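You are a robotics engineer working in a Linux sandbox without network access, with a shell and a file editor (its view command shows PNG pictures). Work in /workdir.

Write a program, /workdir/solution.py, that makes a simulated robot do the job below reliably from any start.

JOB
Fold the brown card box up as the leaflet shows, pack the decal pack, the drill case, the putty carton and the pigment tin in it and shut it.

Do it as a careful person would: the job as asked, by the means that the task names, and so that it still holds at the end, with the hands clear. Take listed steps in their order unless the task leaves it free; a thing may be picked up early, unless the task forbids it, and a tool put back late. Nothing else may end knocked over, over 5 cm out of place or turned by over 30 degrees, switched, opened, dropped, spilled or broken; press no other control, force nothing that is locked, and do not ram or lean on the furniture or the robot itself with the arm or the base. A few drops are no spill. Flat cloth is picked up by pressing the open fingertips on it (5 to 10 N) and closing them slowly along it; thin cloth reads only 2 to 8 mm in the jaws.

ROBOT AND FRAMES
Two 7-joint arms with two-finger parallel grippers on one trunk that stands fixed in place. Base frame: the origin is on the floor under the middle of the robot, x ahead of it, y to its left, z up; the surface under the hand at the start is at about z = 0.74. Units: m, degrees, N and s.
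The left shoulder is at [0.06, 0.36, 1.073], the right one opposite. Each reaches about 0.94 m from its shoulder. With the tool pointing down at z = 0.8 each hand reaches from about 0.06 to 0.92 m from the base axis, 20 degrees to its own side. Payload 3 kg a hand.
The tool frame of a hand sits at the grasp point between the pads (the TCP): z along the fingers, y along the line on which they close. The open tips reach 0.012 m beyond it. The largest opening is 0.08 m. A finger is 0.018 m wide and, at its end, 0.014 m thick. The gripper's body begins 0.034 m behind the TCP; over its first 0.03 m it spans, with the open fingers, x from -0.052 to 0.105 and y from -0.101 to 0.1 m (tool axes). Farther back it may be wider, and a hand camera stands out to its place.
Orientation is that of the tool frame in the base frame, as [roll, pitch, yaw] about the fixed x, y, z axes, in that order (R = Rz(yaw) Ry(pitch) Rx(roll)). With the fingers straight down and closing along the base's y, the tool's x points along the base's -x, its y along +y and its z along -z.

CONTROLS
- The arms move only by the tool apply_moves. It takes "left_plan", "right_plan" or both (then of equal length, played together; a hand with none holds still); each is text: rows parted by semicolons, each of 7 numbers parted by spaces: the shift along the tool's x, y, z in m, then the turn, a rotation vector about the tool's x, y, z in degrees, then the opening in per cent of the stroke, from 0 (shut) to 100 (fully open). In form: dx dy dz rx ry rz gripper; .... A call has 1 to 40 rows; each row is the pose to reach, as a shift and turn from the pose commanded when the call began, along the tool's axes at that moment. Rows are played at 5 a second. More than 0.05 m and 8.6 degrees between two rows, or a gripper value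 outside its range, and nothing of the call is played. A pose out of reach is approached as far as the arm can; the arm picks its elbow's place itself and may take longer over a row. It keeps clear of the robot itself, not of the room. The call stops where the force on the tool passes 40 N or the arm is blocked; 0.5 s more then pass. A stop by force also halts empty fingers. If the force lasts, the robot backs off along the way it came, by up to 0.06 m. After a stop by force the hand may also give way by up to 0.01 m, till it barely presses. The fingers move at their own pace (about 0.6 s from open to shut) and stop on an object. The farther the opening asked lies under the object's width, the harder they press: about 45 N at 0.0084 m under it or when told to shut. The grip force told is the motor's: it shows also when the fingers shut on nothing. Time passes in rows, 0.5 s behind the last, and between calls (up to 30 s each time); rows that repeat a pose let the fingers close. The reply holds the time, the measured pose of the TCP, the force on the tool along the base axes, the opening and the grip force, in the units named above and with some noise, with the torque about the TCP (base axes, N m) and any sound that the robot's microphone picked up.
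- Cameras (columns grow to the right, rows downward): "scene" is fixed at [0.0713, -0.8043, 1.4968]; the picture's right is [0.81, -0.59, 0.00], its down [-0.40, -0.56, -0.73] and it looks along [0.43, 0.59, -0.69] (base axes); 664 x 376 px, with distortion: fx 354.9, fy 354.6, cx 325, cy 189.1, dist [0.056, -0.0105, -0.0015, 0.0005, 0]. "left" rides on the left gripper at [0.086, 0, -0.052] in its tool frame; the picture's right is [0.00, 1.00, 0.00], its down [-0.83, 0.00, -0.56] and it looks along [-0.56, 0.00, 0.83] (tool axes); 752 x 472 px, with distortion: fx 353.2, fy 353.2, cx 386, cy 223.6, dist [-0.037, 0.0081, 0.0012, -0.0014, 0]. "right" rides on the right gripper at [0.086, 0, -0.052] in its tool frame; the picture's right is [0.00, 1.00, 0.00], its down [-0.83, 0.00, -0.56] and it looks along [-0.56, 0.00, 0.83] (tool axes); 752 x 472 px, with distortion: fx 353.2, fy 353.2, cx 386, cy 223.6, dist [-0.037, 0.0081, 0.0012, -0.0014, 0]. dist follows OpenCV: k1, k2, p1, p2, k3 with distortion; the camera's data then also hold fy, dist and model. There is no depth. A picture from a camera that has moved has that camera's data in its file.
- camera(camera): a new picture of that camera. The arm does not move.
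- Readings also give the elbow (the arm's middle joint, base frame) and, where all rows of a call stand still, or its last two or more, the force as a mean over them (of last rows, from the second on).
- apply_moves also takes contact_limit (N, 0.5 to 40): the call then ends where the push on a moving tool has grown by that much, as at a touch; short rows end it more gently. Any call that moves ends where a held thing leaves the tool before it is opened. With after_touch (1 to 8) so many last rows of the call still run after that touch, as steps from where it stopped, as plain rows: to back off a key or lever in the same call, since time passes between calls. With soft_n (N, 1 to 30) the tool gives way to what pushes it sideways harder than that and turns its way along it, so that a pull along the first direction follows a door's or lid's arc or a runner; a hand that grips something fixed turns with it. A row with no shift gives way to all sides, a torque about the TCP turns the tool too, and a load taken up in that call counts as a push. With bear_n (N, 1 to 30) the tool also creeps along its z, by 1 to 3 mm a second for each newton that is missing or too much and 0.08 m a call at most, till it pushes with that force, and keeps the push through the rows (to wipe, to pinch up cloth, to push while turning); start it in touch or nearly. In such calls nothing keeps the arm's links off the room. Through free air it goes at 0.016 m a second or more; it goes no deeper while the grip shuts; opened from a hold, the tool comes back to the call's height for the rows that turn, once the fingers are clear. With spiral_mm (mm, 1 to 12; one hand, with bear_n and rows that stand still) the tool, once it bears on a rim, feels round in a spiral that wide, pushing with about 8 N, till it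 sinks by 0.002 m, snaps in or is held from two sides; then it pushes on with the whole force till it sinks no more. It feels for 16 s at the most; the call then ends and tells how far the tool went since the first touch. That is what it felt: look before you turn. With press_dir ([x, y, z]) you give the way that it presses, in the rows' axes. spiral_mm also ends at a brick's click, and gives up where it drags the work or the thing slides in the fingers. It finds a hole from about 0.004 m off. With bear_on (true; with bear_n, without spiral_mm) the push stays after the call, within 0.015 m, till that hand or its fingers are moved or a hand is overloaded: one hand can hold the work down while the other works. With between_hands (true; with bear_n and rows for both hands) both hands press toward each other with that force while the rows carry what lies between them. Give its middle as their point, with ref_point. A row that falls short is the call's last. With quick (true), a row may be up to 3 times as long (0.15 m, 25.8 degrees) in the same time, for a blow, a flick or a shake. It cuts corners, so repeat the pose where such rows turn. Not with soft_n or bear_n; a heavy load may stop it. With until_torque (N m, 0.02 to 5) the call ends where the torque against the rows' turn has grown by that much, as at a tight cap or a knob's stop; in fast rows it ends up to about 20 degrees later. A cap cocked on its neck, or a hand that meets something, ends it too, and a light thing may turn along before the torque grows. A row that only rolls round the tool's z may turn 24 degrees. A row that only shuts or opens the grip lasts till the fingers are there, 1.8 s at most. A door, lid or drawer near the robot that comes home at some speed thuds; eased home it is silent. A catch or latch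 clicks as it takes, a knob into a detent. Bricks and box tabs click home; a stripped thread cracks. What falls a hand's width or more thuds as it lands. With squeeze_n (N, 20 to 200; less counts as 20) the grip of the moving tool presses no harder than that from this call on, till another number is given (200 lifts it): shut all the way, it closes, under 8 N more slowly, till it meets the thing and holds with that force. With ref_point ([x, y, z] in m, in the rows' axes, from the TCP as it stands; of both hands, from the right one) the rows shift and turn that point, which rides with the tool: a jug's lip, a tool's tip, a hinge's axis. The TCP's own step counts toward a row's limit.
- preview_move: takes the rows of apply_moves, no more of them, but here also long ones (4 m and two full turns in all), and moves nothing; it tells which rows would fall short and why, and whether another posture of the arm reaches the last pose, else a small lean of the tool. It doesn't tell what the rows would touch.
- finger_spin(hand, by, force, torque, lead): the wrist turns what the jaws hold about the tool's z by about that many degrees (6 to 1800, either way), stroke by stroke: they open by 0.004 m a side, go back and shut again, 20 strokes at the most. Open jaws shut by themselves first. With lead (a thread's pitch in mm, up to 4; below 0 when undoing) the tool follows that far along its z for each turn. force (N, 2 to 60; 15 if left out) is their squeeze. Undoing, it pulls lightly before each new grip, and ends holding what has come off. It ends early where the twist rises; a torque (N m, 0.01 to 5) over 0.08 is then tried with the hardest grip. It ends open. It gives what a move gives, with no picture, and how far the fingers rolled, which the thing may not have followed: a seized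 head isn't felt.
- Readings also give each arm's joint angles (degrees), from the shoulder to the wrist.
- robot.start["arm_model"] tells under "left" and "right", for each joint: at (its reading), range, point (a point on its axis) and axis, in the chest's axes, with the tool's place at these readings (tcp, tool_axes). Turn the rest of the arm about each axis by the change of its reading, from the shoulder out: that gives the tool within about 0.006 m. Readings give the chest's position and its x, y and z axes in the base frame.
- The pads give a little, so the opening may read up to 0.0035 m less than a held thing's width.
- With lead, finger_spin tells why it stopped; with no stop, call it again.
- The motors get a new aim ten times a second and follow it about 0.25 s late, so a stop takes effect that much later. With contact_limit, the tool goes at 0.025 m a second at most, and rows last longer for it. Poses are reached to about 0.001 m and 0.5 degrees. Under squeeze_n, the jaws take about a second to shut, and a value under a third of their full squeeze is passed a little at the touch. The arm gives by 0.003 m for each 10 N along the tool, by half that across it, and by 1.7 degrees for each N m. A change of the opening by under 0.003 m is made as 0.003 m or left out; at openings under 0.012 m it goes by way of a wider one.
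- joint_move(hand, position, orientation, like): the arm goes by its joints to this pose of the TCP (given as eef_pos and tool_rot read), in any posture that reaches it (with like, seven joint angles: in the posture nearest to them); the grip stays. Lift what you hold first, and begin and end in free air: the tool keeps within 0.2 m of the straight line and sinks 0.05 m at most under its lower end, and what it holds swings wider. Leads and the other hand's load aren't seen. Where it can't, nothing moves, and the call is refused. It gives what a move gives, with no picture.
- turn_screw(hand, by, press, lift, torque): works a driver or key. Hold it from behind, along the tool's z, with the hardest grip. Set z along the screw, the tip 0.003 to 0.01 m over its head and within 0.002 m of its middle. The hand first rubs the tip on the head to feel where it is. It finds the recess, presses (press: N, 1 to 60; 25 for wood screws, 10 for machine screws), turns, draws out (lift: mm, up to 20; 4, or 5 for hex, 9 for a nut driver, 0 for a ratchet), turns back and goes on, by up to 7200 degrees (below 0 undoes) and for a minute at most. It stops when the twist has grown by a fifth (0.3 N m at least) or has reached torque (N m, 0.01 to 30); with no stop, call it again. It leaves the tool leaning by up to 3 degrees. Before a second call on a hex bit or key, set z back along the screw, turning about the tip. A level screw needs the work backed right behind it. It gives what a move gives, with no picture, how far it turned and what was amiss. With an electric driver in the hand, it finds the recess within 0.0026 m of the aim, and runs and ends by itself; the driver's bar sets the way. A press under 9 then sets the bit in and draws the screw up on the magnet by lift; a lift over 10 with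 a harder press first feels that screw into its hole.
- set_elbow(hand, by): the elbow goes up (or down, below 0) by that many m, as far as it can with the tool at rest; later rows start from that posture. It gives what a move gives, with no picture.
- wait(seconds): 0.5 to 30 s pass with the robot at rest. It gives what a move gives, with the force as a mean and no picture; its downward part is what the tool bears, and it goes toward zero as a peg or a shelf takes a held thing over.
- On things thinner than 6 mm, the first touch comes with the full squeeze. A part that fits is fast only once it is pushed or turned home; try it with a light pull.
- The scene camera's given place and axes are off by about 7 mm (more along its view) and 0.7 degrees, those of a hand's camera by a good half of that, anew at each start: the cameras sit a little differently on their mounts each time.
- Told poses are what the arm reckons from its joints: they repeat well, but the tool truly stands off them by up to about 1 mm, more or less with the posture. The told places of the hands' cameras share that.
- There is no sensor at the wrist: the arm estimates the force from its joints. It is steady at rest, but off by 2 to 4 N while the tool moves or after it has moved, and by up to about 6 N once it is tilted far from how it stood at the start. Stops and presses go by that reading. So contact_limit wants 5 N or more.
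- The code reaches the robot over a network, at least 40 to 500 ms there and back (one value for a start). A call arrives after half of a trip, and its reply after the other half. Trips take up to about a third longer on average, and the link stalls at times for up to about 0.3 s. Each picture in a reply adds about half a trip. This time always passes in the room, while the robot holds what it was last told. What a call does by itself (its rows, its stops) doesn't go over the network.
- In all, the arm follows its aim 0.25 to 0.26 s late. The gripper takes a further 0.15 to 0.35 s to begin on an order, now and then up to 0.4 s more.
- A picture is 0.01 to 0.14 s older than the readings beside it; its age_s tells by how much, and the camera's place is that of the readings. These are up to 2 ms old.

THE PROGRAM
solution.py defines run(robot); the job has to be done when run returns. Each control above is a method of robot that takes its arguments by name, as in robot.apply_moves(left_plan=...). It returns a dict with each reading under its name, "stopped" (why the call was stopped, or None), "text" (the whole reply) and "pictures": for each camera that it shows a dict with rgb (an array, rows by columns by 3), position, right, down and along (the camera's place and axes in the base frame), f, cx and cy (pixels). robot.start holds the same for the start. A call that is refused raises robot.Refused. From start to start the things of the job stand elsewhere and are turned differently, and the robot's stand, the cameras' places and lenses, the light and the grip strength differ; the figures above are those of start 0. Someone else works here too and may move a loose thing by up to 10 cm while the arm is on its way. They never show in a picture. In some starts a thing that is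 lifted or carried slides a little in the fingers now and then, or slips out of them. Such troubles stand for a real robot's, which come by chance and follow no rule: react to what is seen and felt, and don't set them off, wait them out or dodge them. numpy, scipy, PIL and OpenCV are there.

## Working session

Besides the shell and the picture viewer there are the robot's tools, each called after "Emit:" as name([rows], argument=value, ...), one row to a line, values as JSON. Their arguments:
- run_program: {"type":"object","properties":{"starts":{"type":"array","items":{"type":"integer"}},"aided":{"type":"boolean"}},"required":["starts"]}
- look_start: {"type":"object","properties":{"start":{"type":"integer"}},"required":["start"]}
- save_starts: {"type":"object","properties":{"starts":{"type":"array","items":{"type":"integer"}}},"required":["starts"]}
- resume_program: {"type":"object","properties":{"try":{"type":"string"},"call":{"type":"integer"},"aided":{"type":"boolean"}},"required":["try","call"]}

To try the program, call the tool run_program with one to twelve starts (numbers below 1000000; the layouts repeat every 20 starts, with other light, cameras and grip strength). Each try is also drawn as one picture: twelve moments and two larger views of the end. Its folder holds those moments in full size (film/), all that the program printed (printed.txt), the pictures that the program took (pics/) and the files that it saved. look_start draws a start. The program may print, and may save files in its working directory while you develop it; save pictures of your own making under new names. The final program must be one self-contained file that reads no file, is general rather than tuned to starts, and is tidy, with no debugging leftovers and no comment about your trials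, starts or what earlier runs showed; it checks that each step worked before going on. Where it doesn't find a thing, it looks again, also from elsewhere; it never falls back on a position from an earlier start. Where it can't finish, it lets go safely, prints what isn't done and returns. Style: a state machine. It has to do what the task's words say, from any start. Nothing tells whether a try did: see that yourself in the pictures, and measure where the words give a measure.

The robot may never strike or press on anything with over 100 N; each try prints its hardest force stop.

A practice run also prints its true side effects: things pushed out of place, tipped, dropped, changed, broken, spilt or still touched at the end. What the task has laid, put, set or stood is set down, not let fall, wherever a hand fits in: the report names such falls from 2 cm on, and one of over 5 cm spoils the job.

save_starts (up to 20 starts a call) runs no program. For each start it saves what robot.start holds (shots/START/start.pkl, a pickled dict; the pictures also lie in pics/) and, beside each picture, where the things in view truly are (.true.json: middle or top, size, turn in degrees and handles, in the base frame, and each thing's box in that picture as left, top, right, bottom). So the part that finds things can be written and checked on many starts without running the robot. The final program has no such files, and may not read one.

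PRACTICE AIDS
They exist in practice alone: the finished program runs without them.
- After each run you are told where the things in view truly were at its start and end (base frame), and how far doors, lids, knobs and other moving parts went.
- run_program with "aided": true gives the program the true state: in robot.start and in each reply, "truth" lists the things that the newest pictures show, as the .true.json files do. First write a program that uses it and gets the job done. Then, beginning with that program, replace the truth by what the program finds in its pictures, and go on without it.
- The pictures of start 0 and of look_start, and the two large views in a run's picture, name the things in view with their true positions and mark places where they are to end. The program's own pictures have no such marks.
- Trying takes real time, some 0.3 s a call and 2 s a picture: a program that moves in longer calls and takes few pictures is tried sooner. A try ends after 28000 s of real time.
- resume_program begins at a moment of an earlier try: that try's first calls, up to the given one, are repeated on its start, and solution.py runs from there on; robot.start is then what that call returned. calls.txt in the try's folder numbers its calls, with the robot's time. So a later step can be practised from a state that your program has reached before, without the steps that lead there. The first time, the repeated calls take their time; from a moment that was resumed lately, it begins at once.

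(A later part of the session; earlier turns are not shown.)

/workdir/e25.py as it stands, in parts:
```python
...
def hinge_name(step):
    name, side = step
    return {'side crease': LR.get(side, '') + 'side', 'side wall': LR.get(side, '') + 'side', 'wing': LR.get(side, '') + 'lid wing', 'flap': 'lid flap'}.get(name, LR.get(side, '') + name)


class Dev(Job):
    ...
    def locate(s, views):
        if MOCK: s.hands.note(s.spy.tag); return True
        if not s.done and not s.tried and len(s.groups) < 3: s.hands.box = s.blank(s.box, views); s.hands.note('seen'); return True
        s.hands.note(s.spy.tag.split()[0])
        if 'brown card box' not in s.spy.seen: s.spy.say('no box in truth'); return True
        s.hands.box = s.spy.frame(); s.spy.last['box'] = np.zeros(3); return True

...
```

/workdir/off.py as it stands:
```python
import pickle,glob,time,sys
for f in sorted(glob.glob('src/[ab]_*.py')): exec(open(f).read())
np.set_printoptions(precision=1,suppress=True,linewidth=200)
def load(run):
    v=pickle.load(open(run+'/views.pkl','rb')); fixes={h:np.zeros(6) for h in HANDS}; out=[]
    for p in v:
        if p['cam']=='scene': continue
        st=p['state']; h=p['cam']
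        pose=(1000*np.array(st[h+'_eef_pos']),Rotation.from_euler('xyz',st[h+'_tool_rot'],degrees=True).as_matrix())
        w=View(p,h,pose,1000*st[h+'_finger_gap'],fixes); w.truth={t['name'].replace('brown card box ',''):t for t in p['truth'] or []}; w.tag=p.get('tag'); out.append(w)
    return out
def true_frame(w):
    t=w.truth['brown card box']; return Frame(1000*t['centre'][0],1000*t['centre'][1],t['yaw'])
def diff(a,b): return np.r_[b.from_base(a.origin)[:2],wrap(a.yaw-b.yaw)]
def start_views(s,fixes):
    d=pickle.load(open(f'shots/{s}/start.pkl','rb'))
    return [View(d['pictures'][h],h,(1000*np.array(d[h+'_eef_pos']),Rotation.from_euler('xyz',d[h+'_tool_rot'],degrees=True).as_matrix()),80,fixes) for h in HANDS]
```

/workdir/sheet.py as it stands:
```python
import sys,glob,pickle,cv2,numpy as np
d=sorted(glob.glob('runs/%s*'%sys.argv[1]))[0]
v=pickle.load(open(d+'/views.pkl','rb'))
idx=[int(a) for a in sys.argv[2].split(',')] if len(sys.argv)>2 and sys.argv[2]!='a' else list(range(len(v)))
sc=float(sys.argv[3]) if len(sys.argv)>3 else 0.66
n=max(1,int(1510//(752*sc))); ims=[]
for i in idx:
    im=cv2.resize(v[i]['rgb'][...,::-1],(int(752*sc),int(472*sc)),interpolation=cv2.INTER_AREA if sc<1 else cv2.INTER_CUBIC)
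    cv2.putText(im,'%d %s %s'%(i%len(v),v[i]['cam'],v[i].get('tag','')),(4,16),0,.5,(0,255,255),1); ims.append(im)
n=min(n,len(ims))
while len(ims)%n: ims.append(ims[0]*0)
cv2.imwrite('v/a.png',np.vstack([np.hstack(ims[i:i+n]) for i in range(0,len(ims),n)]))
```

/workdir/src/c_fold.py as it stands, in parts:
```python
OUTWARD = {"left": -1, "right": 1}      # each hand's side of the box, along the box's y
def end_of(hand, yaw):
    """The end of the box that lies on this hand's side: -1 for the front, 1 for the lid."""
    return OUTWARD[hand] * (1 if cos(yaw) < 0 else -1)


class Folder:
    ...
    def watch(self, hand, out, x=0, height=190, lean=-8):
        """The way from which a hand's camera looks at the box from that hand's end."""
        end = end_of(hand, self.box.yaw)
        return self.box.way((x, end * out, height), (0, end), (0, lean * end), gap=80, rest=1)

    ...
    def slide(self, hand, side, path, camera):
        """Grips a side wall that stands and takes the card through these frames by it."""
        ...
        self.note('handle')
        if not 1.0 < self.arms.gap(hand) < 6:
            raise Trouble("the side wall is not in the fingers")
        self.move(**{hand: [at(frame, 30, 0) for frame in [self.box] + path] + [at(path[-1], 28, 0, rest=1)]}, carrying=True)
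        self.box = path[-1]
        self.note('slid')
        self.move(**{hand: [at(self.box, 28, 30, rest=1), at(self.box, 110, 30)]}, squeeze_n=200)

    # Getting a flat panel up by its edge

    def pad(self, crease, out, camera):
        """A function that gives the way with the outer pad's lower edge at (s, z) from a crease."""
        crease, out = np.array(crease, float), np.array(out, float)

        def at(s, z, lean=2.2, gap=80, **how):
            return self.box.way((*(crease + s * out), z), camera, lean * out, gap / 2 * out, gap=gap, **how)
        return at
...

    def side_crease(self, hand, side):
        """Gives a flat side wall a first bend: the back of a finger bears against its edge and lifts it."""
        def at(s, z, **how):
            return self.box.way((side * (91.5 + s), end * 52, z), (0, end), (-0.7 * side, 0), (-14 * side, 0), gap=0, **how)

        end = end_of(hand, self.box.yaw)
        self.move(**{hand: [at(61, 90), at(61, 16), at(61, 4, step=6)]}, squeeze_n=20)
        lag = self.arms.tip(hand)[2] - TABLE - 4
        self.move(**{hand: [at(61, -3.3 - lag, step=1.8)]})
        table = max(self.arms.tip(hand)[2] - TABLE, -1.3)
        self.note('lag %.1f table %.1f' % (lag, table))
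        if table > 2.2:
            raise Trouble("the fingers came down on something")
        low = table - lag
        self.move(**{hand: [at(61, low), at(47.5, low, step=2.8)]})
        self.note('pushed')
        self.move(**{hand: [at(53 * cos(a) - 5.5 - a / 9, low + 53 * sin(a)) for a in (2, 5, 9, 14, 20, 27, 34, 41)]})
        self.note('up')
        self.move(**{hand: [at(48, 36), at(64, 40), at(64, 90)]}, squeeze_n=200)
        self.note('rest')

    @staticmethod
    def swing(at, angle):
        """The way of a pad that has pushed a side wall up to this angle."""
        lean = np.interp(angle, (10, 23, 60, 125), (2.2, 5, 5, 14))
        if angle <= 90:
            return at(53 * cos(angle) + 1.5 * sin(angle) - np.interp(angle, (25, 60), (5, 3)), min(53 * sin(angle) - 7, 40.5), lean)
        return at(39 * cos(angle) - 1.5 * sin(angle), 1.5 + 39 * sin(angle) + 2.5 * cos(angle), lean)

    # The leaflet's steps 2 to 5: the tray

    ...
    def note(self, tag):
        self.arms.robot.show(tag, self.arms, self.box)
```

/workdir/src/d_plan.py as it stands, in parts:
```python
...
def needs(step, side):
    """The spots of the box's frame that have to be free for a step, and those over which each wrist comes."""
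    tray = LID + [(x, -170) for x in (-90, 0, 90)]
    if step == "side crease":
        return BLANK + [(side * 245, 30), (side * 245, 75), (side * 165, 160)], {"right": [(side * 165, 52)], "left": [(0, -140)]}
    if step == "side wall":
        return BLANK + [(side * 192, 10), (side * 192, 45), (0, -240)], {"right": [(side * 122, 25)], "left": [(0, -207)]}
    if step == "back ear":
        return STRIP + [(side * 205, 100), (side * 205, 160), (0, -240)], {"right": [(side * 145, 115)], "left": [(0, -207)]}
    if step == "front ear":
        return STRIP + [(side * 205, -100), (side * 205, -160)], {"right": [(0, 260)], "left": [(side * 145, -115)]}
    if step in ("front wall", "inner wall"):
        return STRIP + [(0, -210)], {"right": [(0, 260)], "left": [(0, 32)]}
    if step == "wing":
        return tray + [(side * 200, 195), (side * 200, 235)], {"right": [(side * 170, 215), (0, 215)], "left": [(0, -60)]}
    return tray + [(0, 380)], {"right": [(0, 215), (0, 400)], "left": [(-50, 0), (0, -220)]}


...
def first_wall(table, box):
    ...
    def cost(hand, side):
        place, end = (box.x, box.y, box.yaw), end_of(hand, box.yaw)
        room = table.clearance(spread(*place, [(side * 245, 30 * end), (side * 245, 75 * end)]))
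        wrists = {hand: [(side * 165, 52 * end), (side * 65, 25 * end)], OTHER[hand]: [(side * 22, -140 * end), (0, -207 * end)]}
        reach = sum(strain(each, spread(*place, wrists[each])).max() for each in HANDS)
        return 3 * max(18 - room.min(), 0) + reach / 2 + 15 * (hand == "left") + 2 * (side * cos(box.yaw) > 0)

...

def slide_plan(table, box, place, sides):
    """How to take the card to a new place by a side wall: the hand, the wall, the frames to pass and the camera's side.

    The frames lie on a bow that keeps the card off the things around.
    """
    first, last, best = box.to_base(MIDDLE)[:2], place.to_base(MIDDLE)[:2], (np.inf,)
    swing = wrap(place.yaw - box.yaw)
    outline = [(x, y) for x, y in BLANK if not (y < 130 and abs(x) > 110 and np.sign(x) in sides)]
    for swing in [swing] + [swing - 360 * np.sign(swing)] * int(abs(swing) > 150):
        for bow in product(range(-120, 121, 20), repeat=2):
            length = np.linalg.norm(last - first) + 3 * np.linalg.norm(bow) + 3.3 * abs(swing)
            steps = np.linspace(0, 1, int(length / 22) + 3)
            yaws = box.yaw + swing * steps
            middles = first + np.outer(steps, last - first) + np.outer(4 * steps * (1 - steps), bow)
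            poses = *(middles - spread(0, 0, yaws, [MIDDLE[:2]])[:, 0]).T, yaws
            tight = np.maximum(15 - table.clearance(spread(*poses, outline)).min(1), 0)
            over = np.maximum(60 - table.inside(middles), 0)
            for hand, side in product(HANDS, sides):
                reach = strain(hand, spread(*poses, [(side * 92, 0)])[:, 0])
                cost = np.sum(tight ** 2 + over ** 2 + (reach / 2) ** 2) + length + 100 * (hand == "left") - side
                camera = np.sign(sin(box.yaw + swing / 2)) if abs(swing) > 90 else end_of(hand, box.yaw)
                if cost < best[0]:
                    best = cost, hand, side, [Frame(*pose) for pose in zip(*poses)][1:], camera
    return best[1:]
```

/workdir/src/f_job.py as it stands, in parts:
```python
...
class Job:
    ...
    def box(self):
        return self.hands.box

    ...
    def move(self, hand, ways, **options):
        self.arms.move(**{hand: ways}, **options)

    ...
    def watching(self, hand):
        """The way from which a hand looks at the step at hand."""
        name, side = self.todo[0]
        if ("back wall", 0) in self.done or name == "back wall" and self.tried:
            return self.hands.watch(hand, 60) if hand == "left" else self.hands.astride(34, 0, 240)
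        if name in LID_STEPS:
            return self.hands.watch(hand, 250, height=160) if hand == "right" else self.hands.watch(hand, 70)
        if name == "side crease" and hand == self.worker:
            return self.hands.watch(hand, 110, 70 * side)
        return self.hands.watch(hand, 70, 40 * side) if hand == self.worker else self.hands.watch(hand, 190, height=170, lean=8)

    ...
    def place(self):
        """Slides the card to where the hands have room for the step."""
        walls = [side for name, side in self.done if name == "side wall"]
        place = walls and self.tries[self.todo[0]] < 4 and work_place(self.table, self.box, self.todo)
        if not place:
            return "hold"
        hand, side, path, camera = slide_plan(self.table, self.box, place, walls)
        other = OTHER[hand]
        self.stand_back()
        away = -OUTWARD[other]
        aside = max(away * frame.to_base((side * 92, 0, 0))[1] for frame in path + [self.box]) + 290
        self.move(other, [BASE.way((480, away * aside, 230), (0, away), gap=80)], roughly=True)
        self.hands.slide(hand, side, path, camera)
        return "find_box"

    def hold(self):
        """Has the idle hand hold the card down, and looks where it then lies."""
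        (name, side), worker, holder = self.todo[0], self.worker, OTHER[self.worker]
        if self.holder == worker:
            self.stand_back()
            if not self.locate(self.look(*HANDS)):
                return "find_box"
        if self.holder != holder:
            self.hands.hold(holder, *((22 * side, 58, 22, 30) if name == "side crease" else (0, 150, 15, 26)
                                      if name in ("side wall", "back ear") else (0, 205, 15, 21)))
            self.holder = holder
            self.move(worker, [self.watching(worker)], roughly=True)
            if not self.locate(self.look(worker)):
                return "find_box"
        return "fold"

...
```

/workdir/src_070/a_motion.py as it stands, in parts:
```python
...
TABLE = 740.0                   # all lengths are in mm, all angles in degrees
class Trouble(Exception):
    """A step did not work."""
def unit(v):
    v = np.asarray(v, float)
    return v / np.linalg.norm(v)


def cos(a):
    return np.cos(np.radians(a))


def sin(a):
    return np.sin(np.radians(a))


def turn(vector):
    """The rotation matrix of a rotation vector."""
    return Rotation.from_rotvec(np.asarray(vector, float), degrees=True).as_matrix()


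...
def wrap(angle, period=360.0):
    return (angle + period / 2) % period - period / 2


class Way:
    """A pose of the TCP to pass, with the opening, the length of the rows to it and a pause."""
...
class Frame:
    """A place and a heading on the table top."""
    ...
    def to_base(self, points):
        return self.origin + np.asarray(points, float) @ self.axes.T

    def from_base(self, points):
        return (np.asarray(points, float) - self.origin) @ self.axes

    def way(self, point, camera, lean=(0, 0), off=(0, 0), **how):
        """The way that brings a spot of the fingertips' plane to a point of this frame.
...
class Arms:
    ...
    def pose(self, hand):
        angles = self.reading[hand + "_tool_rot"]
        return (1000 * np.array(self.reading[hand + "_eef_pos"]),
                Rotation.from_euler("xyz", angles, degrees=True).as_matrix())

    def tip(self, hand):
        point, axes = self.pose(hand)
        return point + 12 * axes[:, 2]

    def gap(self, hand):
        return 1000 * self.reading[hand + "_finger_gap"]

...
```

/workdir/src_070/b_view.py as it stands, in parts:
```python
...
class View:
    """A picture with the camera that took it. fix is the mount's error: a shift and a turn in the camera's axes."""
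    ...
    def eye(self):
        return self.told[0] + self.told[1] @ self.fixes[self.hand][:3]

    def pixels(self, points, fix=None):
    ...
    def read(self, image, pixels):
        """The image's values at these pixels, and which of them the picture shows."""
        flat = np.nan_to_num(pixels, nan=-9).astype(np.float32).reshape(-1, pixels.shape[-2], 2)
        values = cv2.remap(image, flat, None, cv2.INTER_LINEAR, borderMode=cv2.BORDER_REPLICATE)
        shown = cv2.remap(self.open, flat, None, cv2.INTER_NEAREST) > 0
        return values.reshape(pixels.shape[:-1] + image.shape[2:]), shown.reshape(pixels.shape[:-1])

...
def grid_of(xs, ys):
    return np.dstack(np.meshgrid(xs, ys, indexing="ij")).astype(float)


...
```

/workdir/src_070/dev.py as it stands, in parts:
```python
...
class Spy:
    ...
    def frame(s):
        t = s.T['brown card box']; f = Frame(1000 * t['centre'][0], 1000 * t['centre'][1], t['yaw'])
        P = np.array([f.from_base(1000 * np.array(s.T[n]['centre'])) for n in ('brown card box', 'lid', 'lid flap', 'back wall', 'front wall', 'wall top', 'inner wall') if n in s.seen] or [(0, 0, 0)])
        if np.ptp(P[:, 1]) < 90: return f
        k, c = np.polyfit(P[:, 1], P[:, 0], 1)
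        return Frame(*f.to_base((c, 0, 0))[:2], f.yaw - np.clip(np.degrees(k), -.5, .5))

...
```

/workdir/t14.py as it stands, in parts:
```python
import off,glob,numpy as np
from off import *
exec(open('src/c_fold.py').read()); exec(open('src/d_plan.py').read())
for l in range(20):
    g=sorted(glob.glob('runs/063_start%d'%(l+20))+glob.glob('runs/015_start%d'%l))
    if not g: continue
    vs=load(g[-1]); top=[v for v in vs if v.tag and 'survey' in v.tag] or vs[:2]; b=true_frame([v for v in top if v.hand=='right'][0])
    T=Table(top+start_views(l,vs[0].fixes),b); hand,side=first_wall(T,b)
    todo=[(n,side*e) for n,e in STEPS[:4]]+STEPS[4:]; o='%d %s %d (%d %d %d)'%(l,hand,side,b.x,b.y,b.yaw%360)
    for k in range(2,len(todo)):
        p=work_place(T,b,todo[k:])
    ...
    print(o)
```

View /workdir/v/a.png

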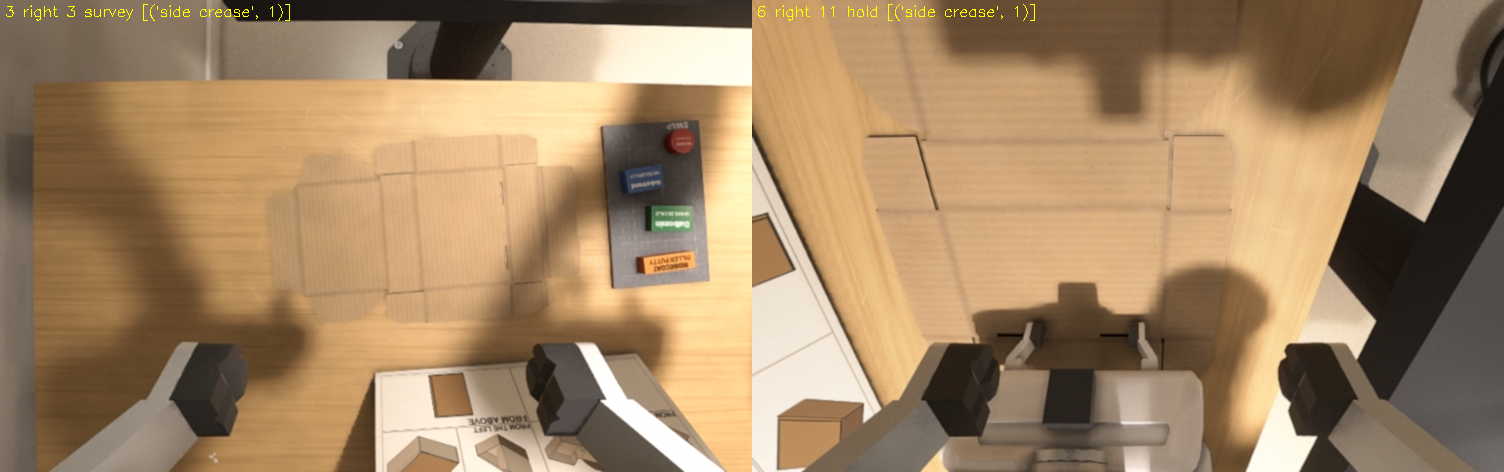

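```bash
cd /workdir && python - <<'E'
p='src/c_fold.py'; s=open(p).read()
a=s.index('    def side_crease'); b=s.index('    @staticmethod\n    def swing')
s=s[:a]+'''    def side_crease(self, hand, side):
        """Gives a flat side wall a first bend: the back of a finger bears against its edge and lifts it."""
        def at(s, z, y=52, **how):
            return self.box.way((side * (91.5 + s), end * y, z), (0, end), (-2.5 * side, 0), (-14 * side, 0), gap=0, **how)

        end = end_of(hand, self.box.yaw)
        self.move(**{hand: [at(47, 150, 130, rest=1), at(47, 70, 130), at(47, 25), at(47, 7, step=6)]}, squeeze_n=200)
        lag = self.arms.tip(hand)[2] - TABLE - 7.6
        self.move(**{hand: [at(47, -lag, step=1.8)]})
        top = self.arms.tip(hand)[2] - TABLE - 0.6
        self.note('lag %.1f top %.1f' % (lag, top))
        if top > 14 or self.arms.gap(hand) > 3:
            raise Trouble("the fingers came down on something")
        low = min(top, 4.2) - 2.7 - lag
        self.move(**{hand: [at(47, low + 6), at(60, low + 6, step=7), at(60, low, step=3), at(47.5, low, step=2.6)]})
        self.note('pushed')
        self.move(**{hand: [at(53 * cos(a) - 5.5 - a / 9, low + 53 * sin(a)) for a in (2, 5, 9, 14, 20, 27, 34, 41)]})
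        self.note('up')
        self.move(**{hand: [at(48, 36), at(64, 40), at(64, 70, 130), at(40, 130, 130)]})
        self.note('rest')

'''+s[b:]
a=s.index('    def slide'); b=s.index('    # Getting a flat')
s=s[:a]+'''    def slide(self, hand, side, path):
        """Grips a side wall that stands and takes the card through these frames by it; a big turn takes two grips."""
        def at(frame, height, gap, **how):
            return frame.way((side * 92, 0, height), (0, camera), gap=gap, **how)

        easy = np.array([-1, -OUTWARD[hand], 0])
        for part in np.array_split(path, 1 + (abs(path[-1].yaw - self.box.yaw) > 90)):
            camera = np.sign(part[len(part) // 2].axes[:, 1] @ easy)
            over = at(self.box, 110, 50)
            via = [Way(over.point, Frame(0, 0, 0).way((0, 0, 0), easy).axes)] * int(len(part) < len(path))
            self.move(**{hand: via + [over, at(self.box, 28, 50, step=25), at(self.box, 28, 0, rest=2)]}, squeeze_n=40)
            self.note('handle')
            if not 1.0 < self.arms.gap(hand) < 6:
                raise Trouble("the side wall is not in the fingers")
            self.move(**{hand: [at(frame, 30, 0) for frame in (self.box, *part)] + [at(part[-1], 28, 0, rest=1)]}, carrying=True)
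            self.box = part[-1]
            self.note('slid')
            self.move(**{hand: [at(self.box, 28, 30, rest=1), at(self.box, 110, 30)]}, squeeze_n=200)

'''+s[b:]
open(p,'w').write(s)
p='src/d_plan.py'; s=open(p).read()
s=s.replace("the hand, the wall, the frames to pass and the camera's side.","the hand, the wall and the frames to pass.")
s=s.replace('''                camera = np.sign(sin(box.yaw + swing / 2)) if abs(swing) > 90 else end_of(hand, box.yaw)
''','').replace("[Frame(*pose) for pose in zip(*poses)][1:], camera","[Frame(*pose) for pose in zip(*poses)][1:]")
s=s.replace("OTHER[hand]: [(side * 22, -140 * end)","OTHER[hand]: [(side * -30, -140 * end)").replace("{hand: [(side * 165, 52 * end)","{hand: [(side * 155, 52 * end)").replace('{"right": [(side * 165, 52)]','{"right": [(side * 155, 52)]')
open(p,'w').write(s)
p='src/f_job.py'; s=open(p).read()
s=s.replace("hand, side, path, camera = slide_plan","hand, side, path = slide_plan").replace("slide(hand, side, path, camera)","slide(hand, side, path)")
s=s.replace('''*((22 * side, 58, 22, 30) if name == "side crease"''','''*((side * (22 if self.done else -30), 58, 22, 28) if name == "side crease"''')
s=s.replace("self.hands.watch(hand, 110, 70 * side)","self.hands.watch(hand, 120, 70 * side)")
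open(p,'w').write(s)
E
./mk.sh e25.py && for l in 0 1 3 4 9 18; do python mock.py $l 2>&1 | tail -1 | cut -c1-420; done; python t14.py | cut -c1-40
```

```text
0 116 #47 lag 0.0 top 0.0: l21 ; #48 pushed: l20 ; #49 up: l20 
1 114 #45 lag 0.0 top -0.0: l17 ; #46 pushed: l14 ; #47 up: l14 
3 129 #49 pushed: l24 ; #50 up: l24 
4 117 
9 118 #26 over: l22 ; #27 over: l19 ; #28 over: l17 ; #29 over: l16 ; #33 fold [('side wall', 1)]: l23 ; #48 lag 0.0 top -0.0: l20 ; #49 pushed: l21 ; #50 up: l19 
18 116 #23 hold [('side wall', 1)]: ik8 ; #25 over: ik55 ; #26 over: ik8 ; #27 over: ik4 ; #32 fold [('side wall', 1)]: ik26 ; #35 handle: ik51 
0 left 1 (416 -226 166) | side cr-1 390 
1 right 1 (464 -259 207) | side cr-1 465
2 right 1 (481 -178 160) | side cr-1 505
3 right 1 (437 -297 352) | side cr-1 470
4 left 1 (448 -187 165) | side cr-1 405 
5 right 1 (502 -159 161) | side cr-1 515
6 right 1 (510 -171 182) | side cr-1 480
7 right 1 (478 -149 192) | side cr-1 510
8 right 1 (523 -211 200) | side cr-1 500
9 right 1 (402 -30 204) | side cr-1 385 
18 left 1 (689 -217 145) | side cr-1 610
```

```bash
cd /workdir && sed -i 's/def at(s, z, y=52, \*\*how)/def at(s, z, y=55, **how)/' src/c_fold.py && sed -i 's/, 58, 22, 28) if name/, 59, 23, 28) if name/' src/f_job.py && python - <<'E'
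import pickle
v=pickle.load(open('/workdir/runs/070_start33/views.pkl','rb'))
print(' | '.join('%d%s %s'%(i,p['cam'][0],p['tag'].split(' ',1)[1].replace("[('",'').replace("')]",'').replace("', ",'').replace(')]','')[:22]) for i,p in enumerate(v)))
E
python sheet.py 070_start33 8,10,11,19,21,23,25,27,28 0.66
```

```text
0l  | 1r  | 2l survey side wall1 | 3r survey side wall1 | 4l find_box side wall1 | 5r find_box side wall1 | 6r hold side wall1 | 7r fold side wall1 | 8r fold side wall1 | 9r fold side wall1 | 10r fold side wall1 | 11l find_box side wall-1 | 12r find_box side wall-1 | 13r hold side wall-1 | 14r fold side wall-1 | 15r fold side wall-1 | 16r fold back ear-1 | 17r fold back ear1 | 18l hold front ear1 | 19r hold front ear1 | 20l hold front ear1 | 21l fold front ear1 | 22l fold front ear-1 | 23l fold front wall0 | 24l fold inner wall0 | 25r grip wing1 | 26r fold wing1 | 27r fold wing-1 | 28r fold flap0 | 29l find_box back wall0 | 30r find_box back wall0 | 31l pick decal pack0 | 32r pick decal pack0 | 33l pick decal pack0 | 34l put decal pack0 | 35l put decal pack0 | 36l pick drill case0 | 37l put drill case0 | 38l put drill case0 | 39l pick pigment tin0 | 40l put pigment tin0 | 41l put pigment tin0 | 42l pick putty carton0 | 43l put putty carton0 | 44l put putty carton0 | 45l shut lid0 | 46l find_box lid0 | 47r find_box lid0
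```

View /workdir/v/a.png

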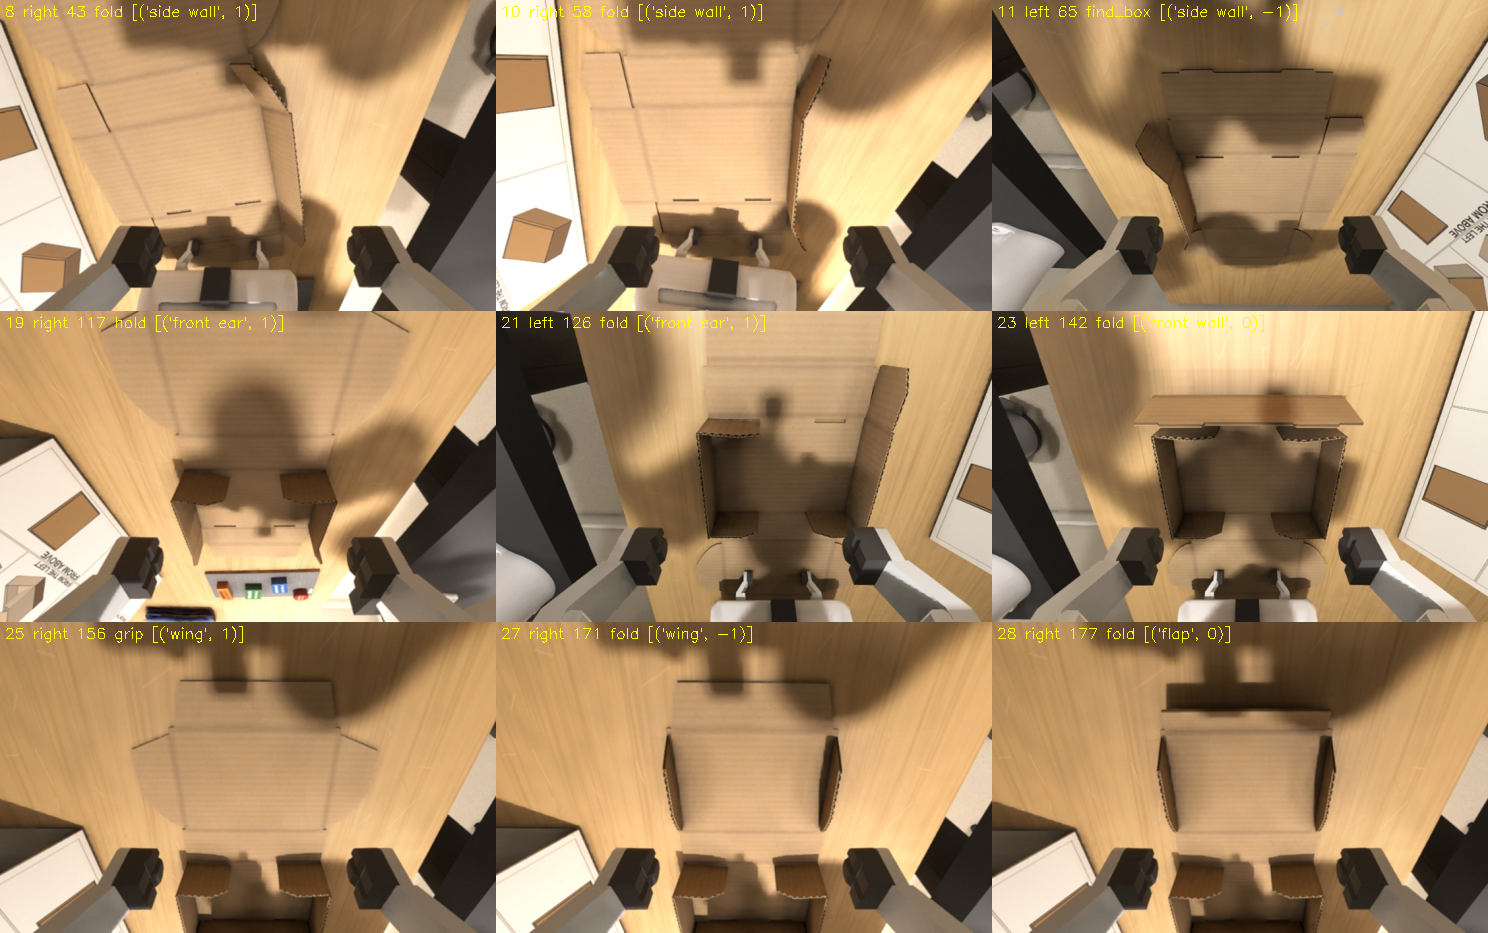

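```bash
cd /workdir && python - <<'E'
import pickle,numpy as np
from off import *
v=pickle.load(open('runs/070_start33/views.pkl','rb'))
T=v[5]['all']
for k,t in T.items():
    if 'now' in t and not k.startswith('left'): print(k,{a:t[a] for a in t if a in('size','foot_top_z')})
vs=load('runs/070_start33'); ims=[]
for i in (4,5):
    w=vs[i]; w.fixes.update(v[6]['fixes']); b=true_frame(w)
    g=grid_of(np.arange(-160,160,.42),np.arange(-200,315,.42) ); P=b.to_base(np.dstack([g,np.full(g.shape[:2],3)]))
    im=w.read(w.rgb,w.pixels(P))[0]; s=np.log(im.mean(2)+6); s=np.clip(128+900*(s-cv2.GaussianBlur(s,(0,0),14)),0,255)
    ims.append(s)
im=np.hstack([ims[0][:,:480],ims[1][:,480:]]); im=cv2.cvtColor(np.uint8(im),cv2.COLOR_GRAY2BGR)
for x in range(-150,151,10): cv2.line(im,(0,int((x+160)/.42)),(14 if x%50 else 30,int((x+160)/.42)),(0,0,255))
for y in range(-200,311,10): cv2.line(im,(int((y+200)/.42),0),(int((y+200)/.42),14 if y%50 else 30),(0,0,255))
cv2.imwrite('v/a.png',im)
E
```

```text
back wall {}
lid {}
front wall {}
wall top {}
inner wall {}
right back ear {}
right side {}
right front ear {}
```

View /workdir/v/a.png

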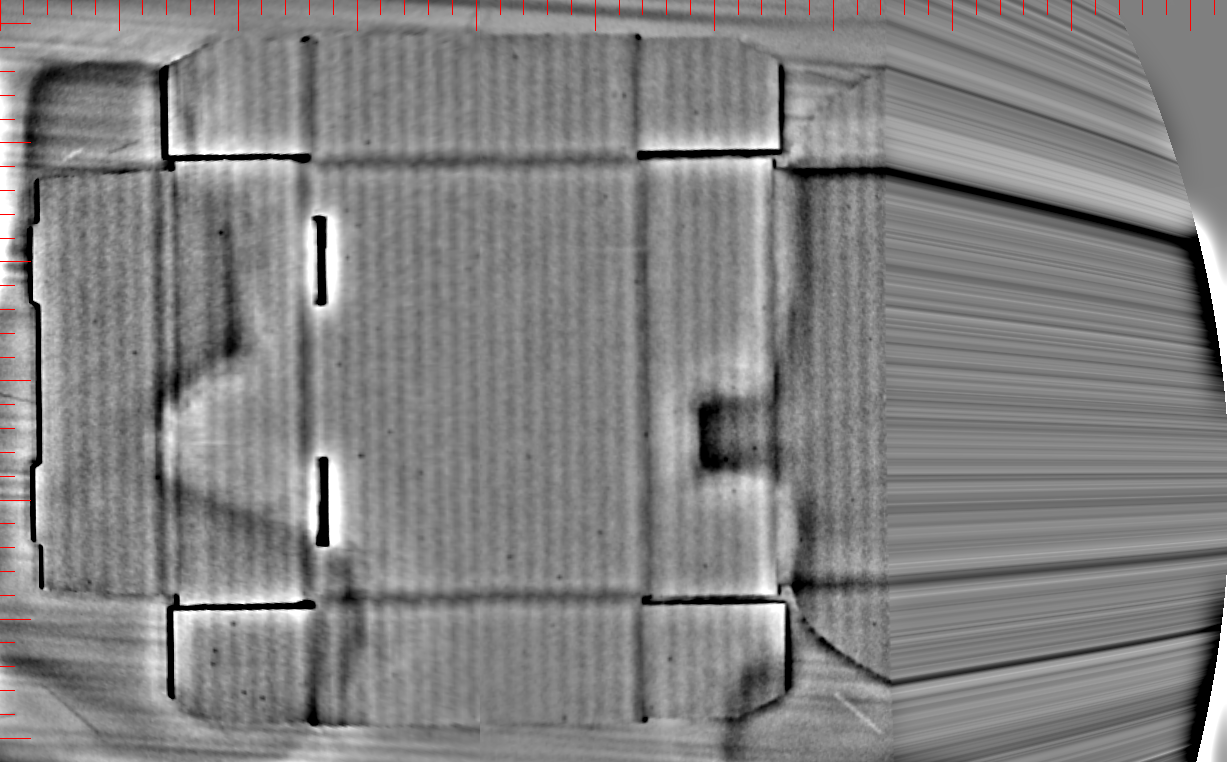

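```bash
cd /workdir && cat > src/e_card.py <<'E'


def both(line):
    return [line, [(-x, y) for x, y in line]]


def panel_table():
    """Each panel of the flat blank: its parent, the two ends of its crease and its cut edges."""
    panels = {
        ("front wall", 0): (None, [(92, -71.5), (-92, -71.5)], both([(92, -71.5), (92, -124.7)])),
        ("wall top", 0): (("front wall", 0), [(90, -124.7), (-90, -124.7)], both([(90, -124.7), (89, -132)])),
        ("inner wall", 0): (("wall top", 0), [(89, -132), (-89, -132)], both([(89, -132), (86, -182), (68, -182)])
                            + both([(66, -186), (34, -186)]) + [[(32, -182), (-32, -182)]]),
        ("back wall", 0): (None, [(-92, 71.5), (92, 71.5)], both([(92, 71.5), (92, 125)])),
        ("lid", 0): (("back wall", 0), [(-87, 125), (87, 125)], []),
        ("flap", 0): (("lid", 0), [(-82, 257), (82, 257)], [[(82, 257), (82, 278), (70, 302), (-70, 302), (-82, 278), (-82, 257)]])}
    for side in (-1, 1):
        def flipped(line, end=1):
            return [(side * x, end * y) for x, y in line]

        panels["side wall", side] = None, flipped([(91.5, 68.3), (91.5, -68.3)])[::side], [flipped([(144.5, -68.3), (144.5, 68.3)])]
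        panels["wing", side] = ("lid", 0), flipped([(87, 252), (87, 131)])[::side], [
            flipped([(87, 131), (109, 149), (126, 173), (132, 190), (132, 236), (87, 252)])]
        for name, end in (("back ear", 1), ("front ear", -1)):
            panels[name, side] = ("side wall", side), flipped([(94.5, 68.3), (143.5, 68.3)], end)[::side * end], [
                flipped([(94.5, 68.3), (94.5, 127.5), (133.5, 127.5), (143.5, 107.5), (143.5, 68.3)], end)]
    return panels


PANELS = panel_table()
UP = np.array([0, 0, 1.0])


def pieces_of(line):
    """The middles and directions of short pieces of a line in the middle plane of the flat card."""
    line = np.c_[line, np.full(len(line), 1.5)]
    return np.array([(a + (b - a) * (k + 0.5) / n, unit(b - a)) for a, b in zip(line, line[1:])
                     for n in [round(np.linalg.norm(b - a) / 19)] for k in range(n)]).reshape(-1, 2, 3)


class Card:
    """The card with its panels at given angles, in the frame of the box."""

    def __init__(self, angles):
        self.angles = angles
        self.places = {None: (np.eye(3), np.zeros(3))}
        self.outlines = {None: np.array([(92, 72), (-92, 72), (-92, -72), (92, -72)], float)}
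        for key, (parent, crease, cuts) in PANELS.items():
            first, last = np.c_[crease, (1.5, 1.5)]
            axes, shift = self.places[parent]
            folded = axes @ turn(angles[key] * unit(last - first))
            self.places[key] = folded, shift + (axes - folded) @ first
            corners = crease + sum(cuts, []) + sum((other[1] for other in PANELS.values() if other[0] == key), [])
            self.outlines[key] = cv2.convexHull(np.float32(corners))[:, 0].astype(float)

    def lines(self, eye, keys):
        """The pieces of these panels' edges that show from eye: their middles, directions and whether they are flat creases."""
        found = []
        for key in keys:
            axes, shift = self.places[key]
            if key is None:
                found += [(piece + (1.5 * UP, 0 * UP), False) for line in both([(32, -64.5), (68, -64.5)]) for piece in pieces_of(line)]
                continue
            parent, crease, cuts = PANELS[key]
            seen = (eye - shift) @ axes
            centre = np.r_[self.outlines[key].mean(0), 1.5]
            for middle, along in np.vstack([pieces_of(cut) for cut in cuts] or [np.zeros((0, 2, 3))]):
                out = np.cross(along, UP) * np.sign(np.cross(along, UP) @ (middle - centre))
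                hidden = out @ unit(seen - middle) < 0.05
                found.append(((shift + axes @ (middle + hidden * 1.5 * np.sign(seen[2]) * UP), axes @ along), False))
            faces, flat = np.array([axes[:, 2], self.places[parent][0][:, 2]]), abs(self.angles[key]) < 12
            for middle, along in pieces_of(crease):
                middle = shift + axes @ middle
                inside = faces @ (eye - middle) > 0
                corner = 1.5 * faces.sum(0) / max(1 + faces[0] @ faces[1], 0.5) * (1 if inside.any() else -0.8)
                if inside.all() or not flat:
                    found.append(((middle + corner, axes @ along), flat))
        middles, alongs = np.array([piece for piece, _ in found]).reshape(-1, 2, 3).transpose(1, 0, 2)
        shown = ~self.hides(middles, eye)
        return middles[shown], alongs[shown], np.array([flat for _, flat in found], bool)[shown]

    def hides(self, points, eye):
        hidden = np.zeros(len(points), bool)
        for key, (axes, shift) in self.places.items():
            near, far, outline = (points - shift) @ axes, (eye - shift) @ axes, self.outlines[key]
            share = (1.5 - near[:, 2]) / (far[2] - near[:, 2] + 1e-9)
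            hits, sides = (near + share[:, None] * (far - near))[:, None, :2] - outline, np.roll(outline, -1, 0) - outline
            hidden |= (share > 0.004) & (share < 1) & (sides[:, 0] * hits[..., 1] > sides[:, 1] * hits[..., 0]).all(1)
        return hidden
E
cat > ev.py <<'E'
import pickle,glob,sys,time
for f in sorted(glob.glob('src/[a-e]_*.py')): exec(open(f).read())
np.set_printoptions(precision=1,suppress=True,linewidth=200)
LR={1:'right ',-1:'left ',0:''}
def hname(k): return {'side wall':LR[k[1]]+'side','wing':LR[k[1]]+'lid wing','flap':'lid flap'}.get(k[0],LR[k[1]]+k[0])
def tframe(T,seen):
    t=T['brown card box']; f=Frame(1000*t['centre'][0],1000*t['centre'][1],t['yaw'])
    P=np.array([f.from_base(1000*np.array(T[n]['centre'])) for n in('brown card box','lid','lid flap','back wall','front wall','wall top','inner wall') if n in seen] or [(0,0,0)])
    if np.ptp(P[:,1])<90: return f
    k,c=np.polyfit(P[:,1],P[:,0],1); return Frame(*f.to_base((c,0,0))[:2],f.yaw-np.clip(np.degrees(k),-.5,.5))
def load(run):
    v=pickle.load(open('runs/'+run+'/views.pkl','rb')); fixes=dict([p for p in v if p.get('fixes')][-1]['fixes']); out=[]
    for i,p in enumerate(v):
        st=p['state']; h=p['cam']
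        pose=(1000*np.array(st[h+'_eef_pos']),Rotation.from_euler('xyz',st[h+'_tool_rot'],degrees=True).as_matrix())
        w=View(p,h,pose,1000*st[h+'_finger_gap'],fixes); w.i=i; w.tag=p['tag']; w.p=p
        T=dict(p['all']); seen=[t['name'].replace('brown card box ','') for t in p['truth'] or []]
        if i+1<len(v) and v[i+1]['state'] is st: T.update(v[i+1]['all'])
        w.T,w.seen=T,seen; w.true=tframe(T,seen) if 'brown card box' in T else None
        w.angles={k:T.get(hname(k),{}).get('now',0) for k in PANELS}; out.append(w)
    return out
def diff(a,b): return np.r_[b.from_base(a.origin)[:2],wrap(a.yaw-b.yaw)]
def draw(w,box,angles,sc=1.,keys=None):
    im=cv2.resize(np.uint8(np.clip(w.rgb*150/np.percentile(w.rgb,60),0,255))[...,::-1],None,fx=sc,fy=sc,interpolation=cv2.INTER_CUBIC)
    m,a,flat=Card(angles).lines(box.from_base(w.eye),keys or [None]+list(PANELS))
    for p,q,f in zip(w.pixels(box.to_base(m-4*a)),w.pixels(box.to_base(m+4*a)),flat):
        if np.isfinite(p+q).all(): cv2.line(im,np.int32(((p+.5)*sc-.5)*16),np.int32(((q+.5)*sc-.5)*16),(255,255,0) if f else (0,255,0),1,cv2.LINE_AA,4)
    cv2.putText(im,'%d %s'%(w.i,w.tag),(4,16),0,.5,(0,255,255),1); return im
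def sheet(ims,n):
    ims=list(ims)
    while len(ims)%n: ims.append(ims[0]*0)
    cv2.imwrite('v/a.png',np.vstack([np.hstack(ims[i:i+n]) for i in range(0,len(ims),n)]))
E
python - <<'E'
from ev import *
vs=load('070_start33')
sheet([draw(vs[i],vs[i].true,vs[i].angles) for i in (21,23,25,28,29,46)],2)
E
```

```text
(no output)
```

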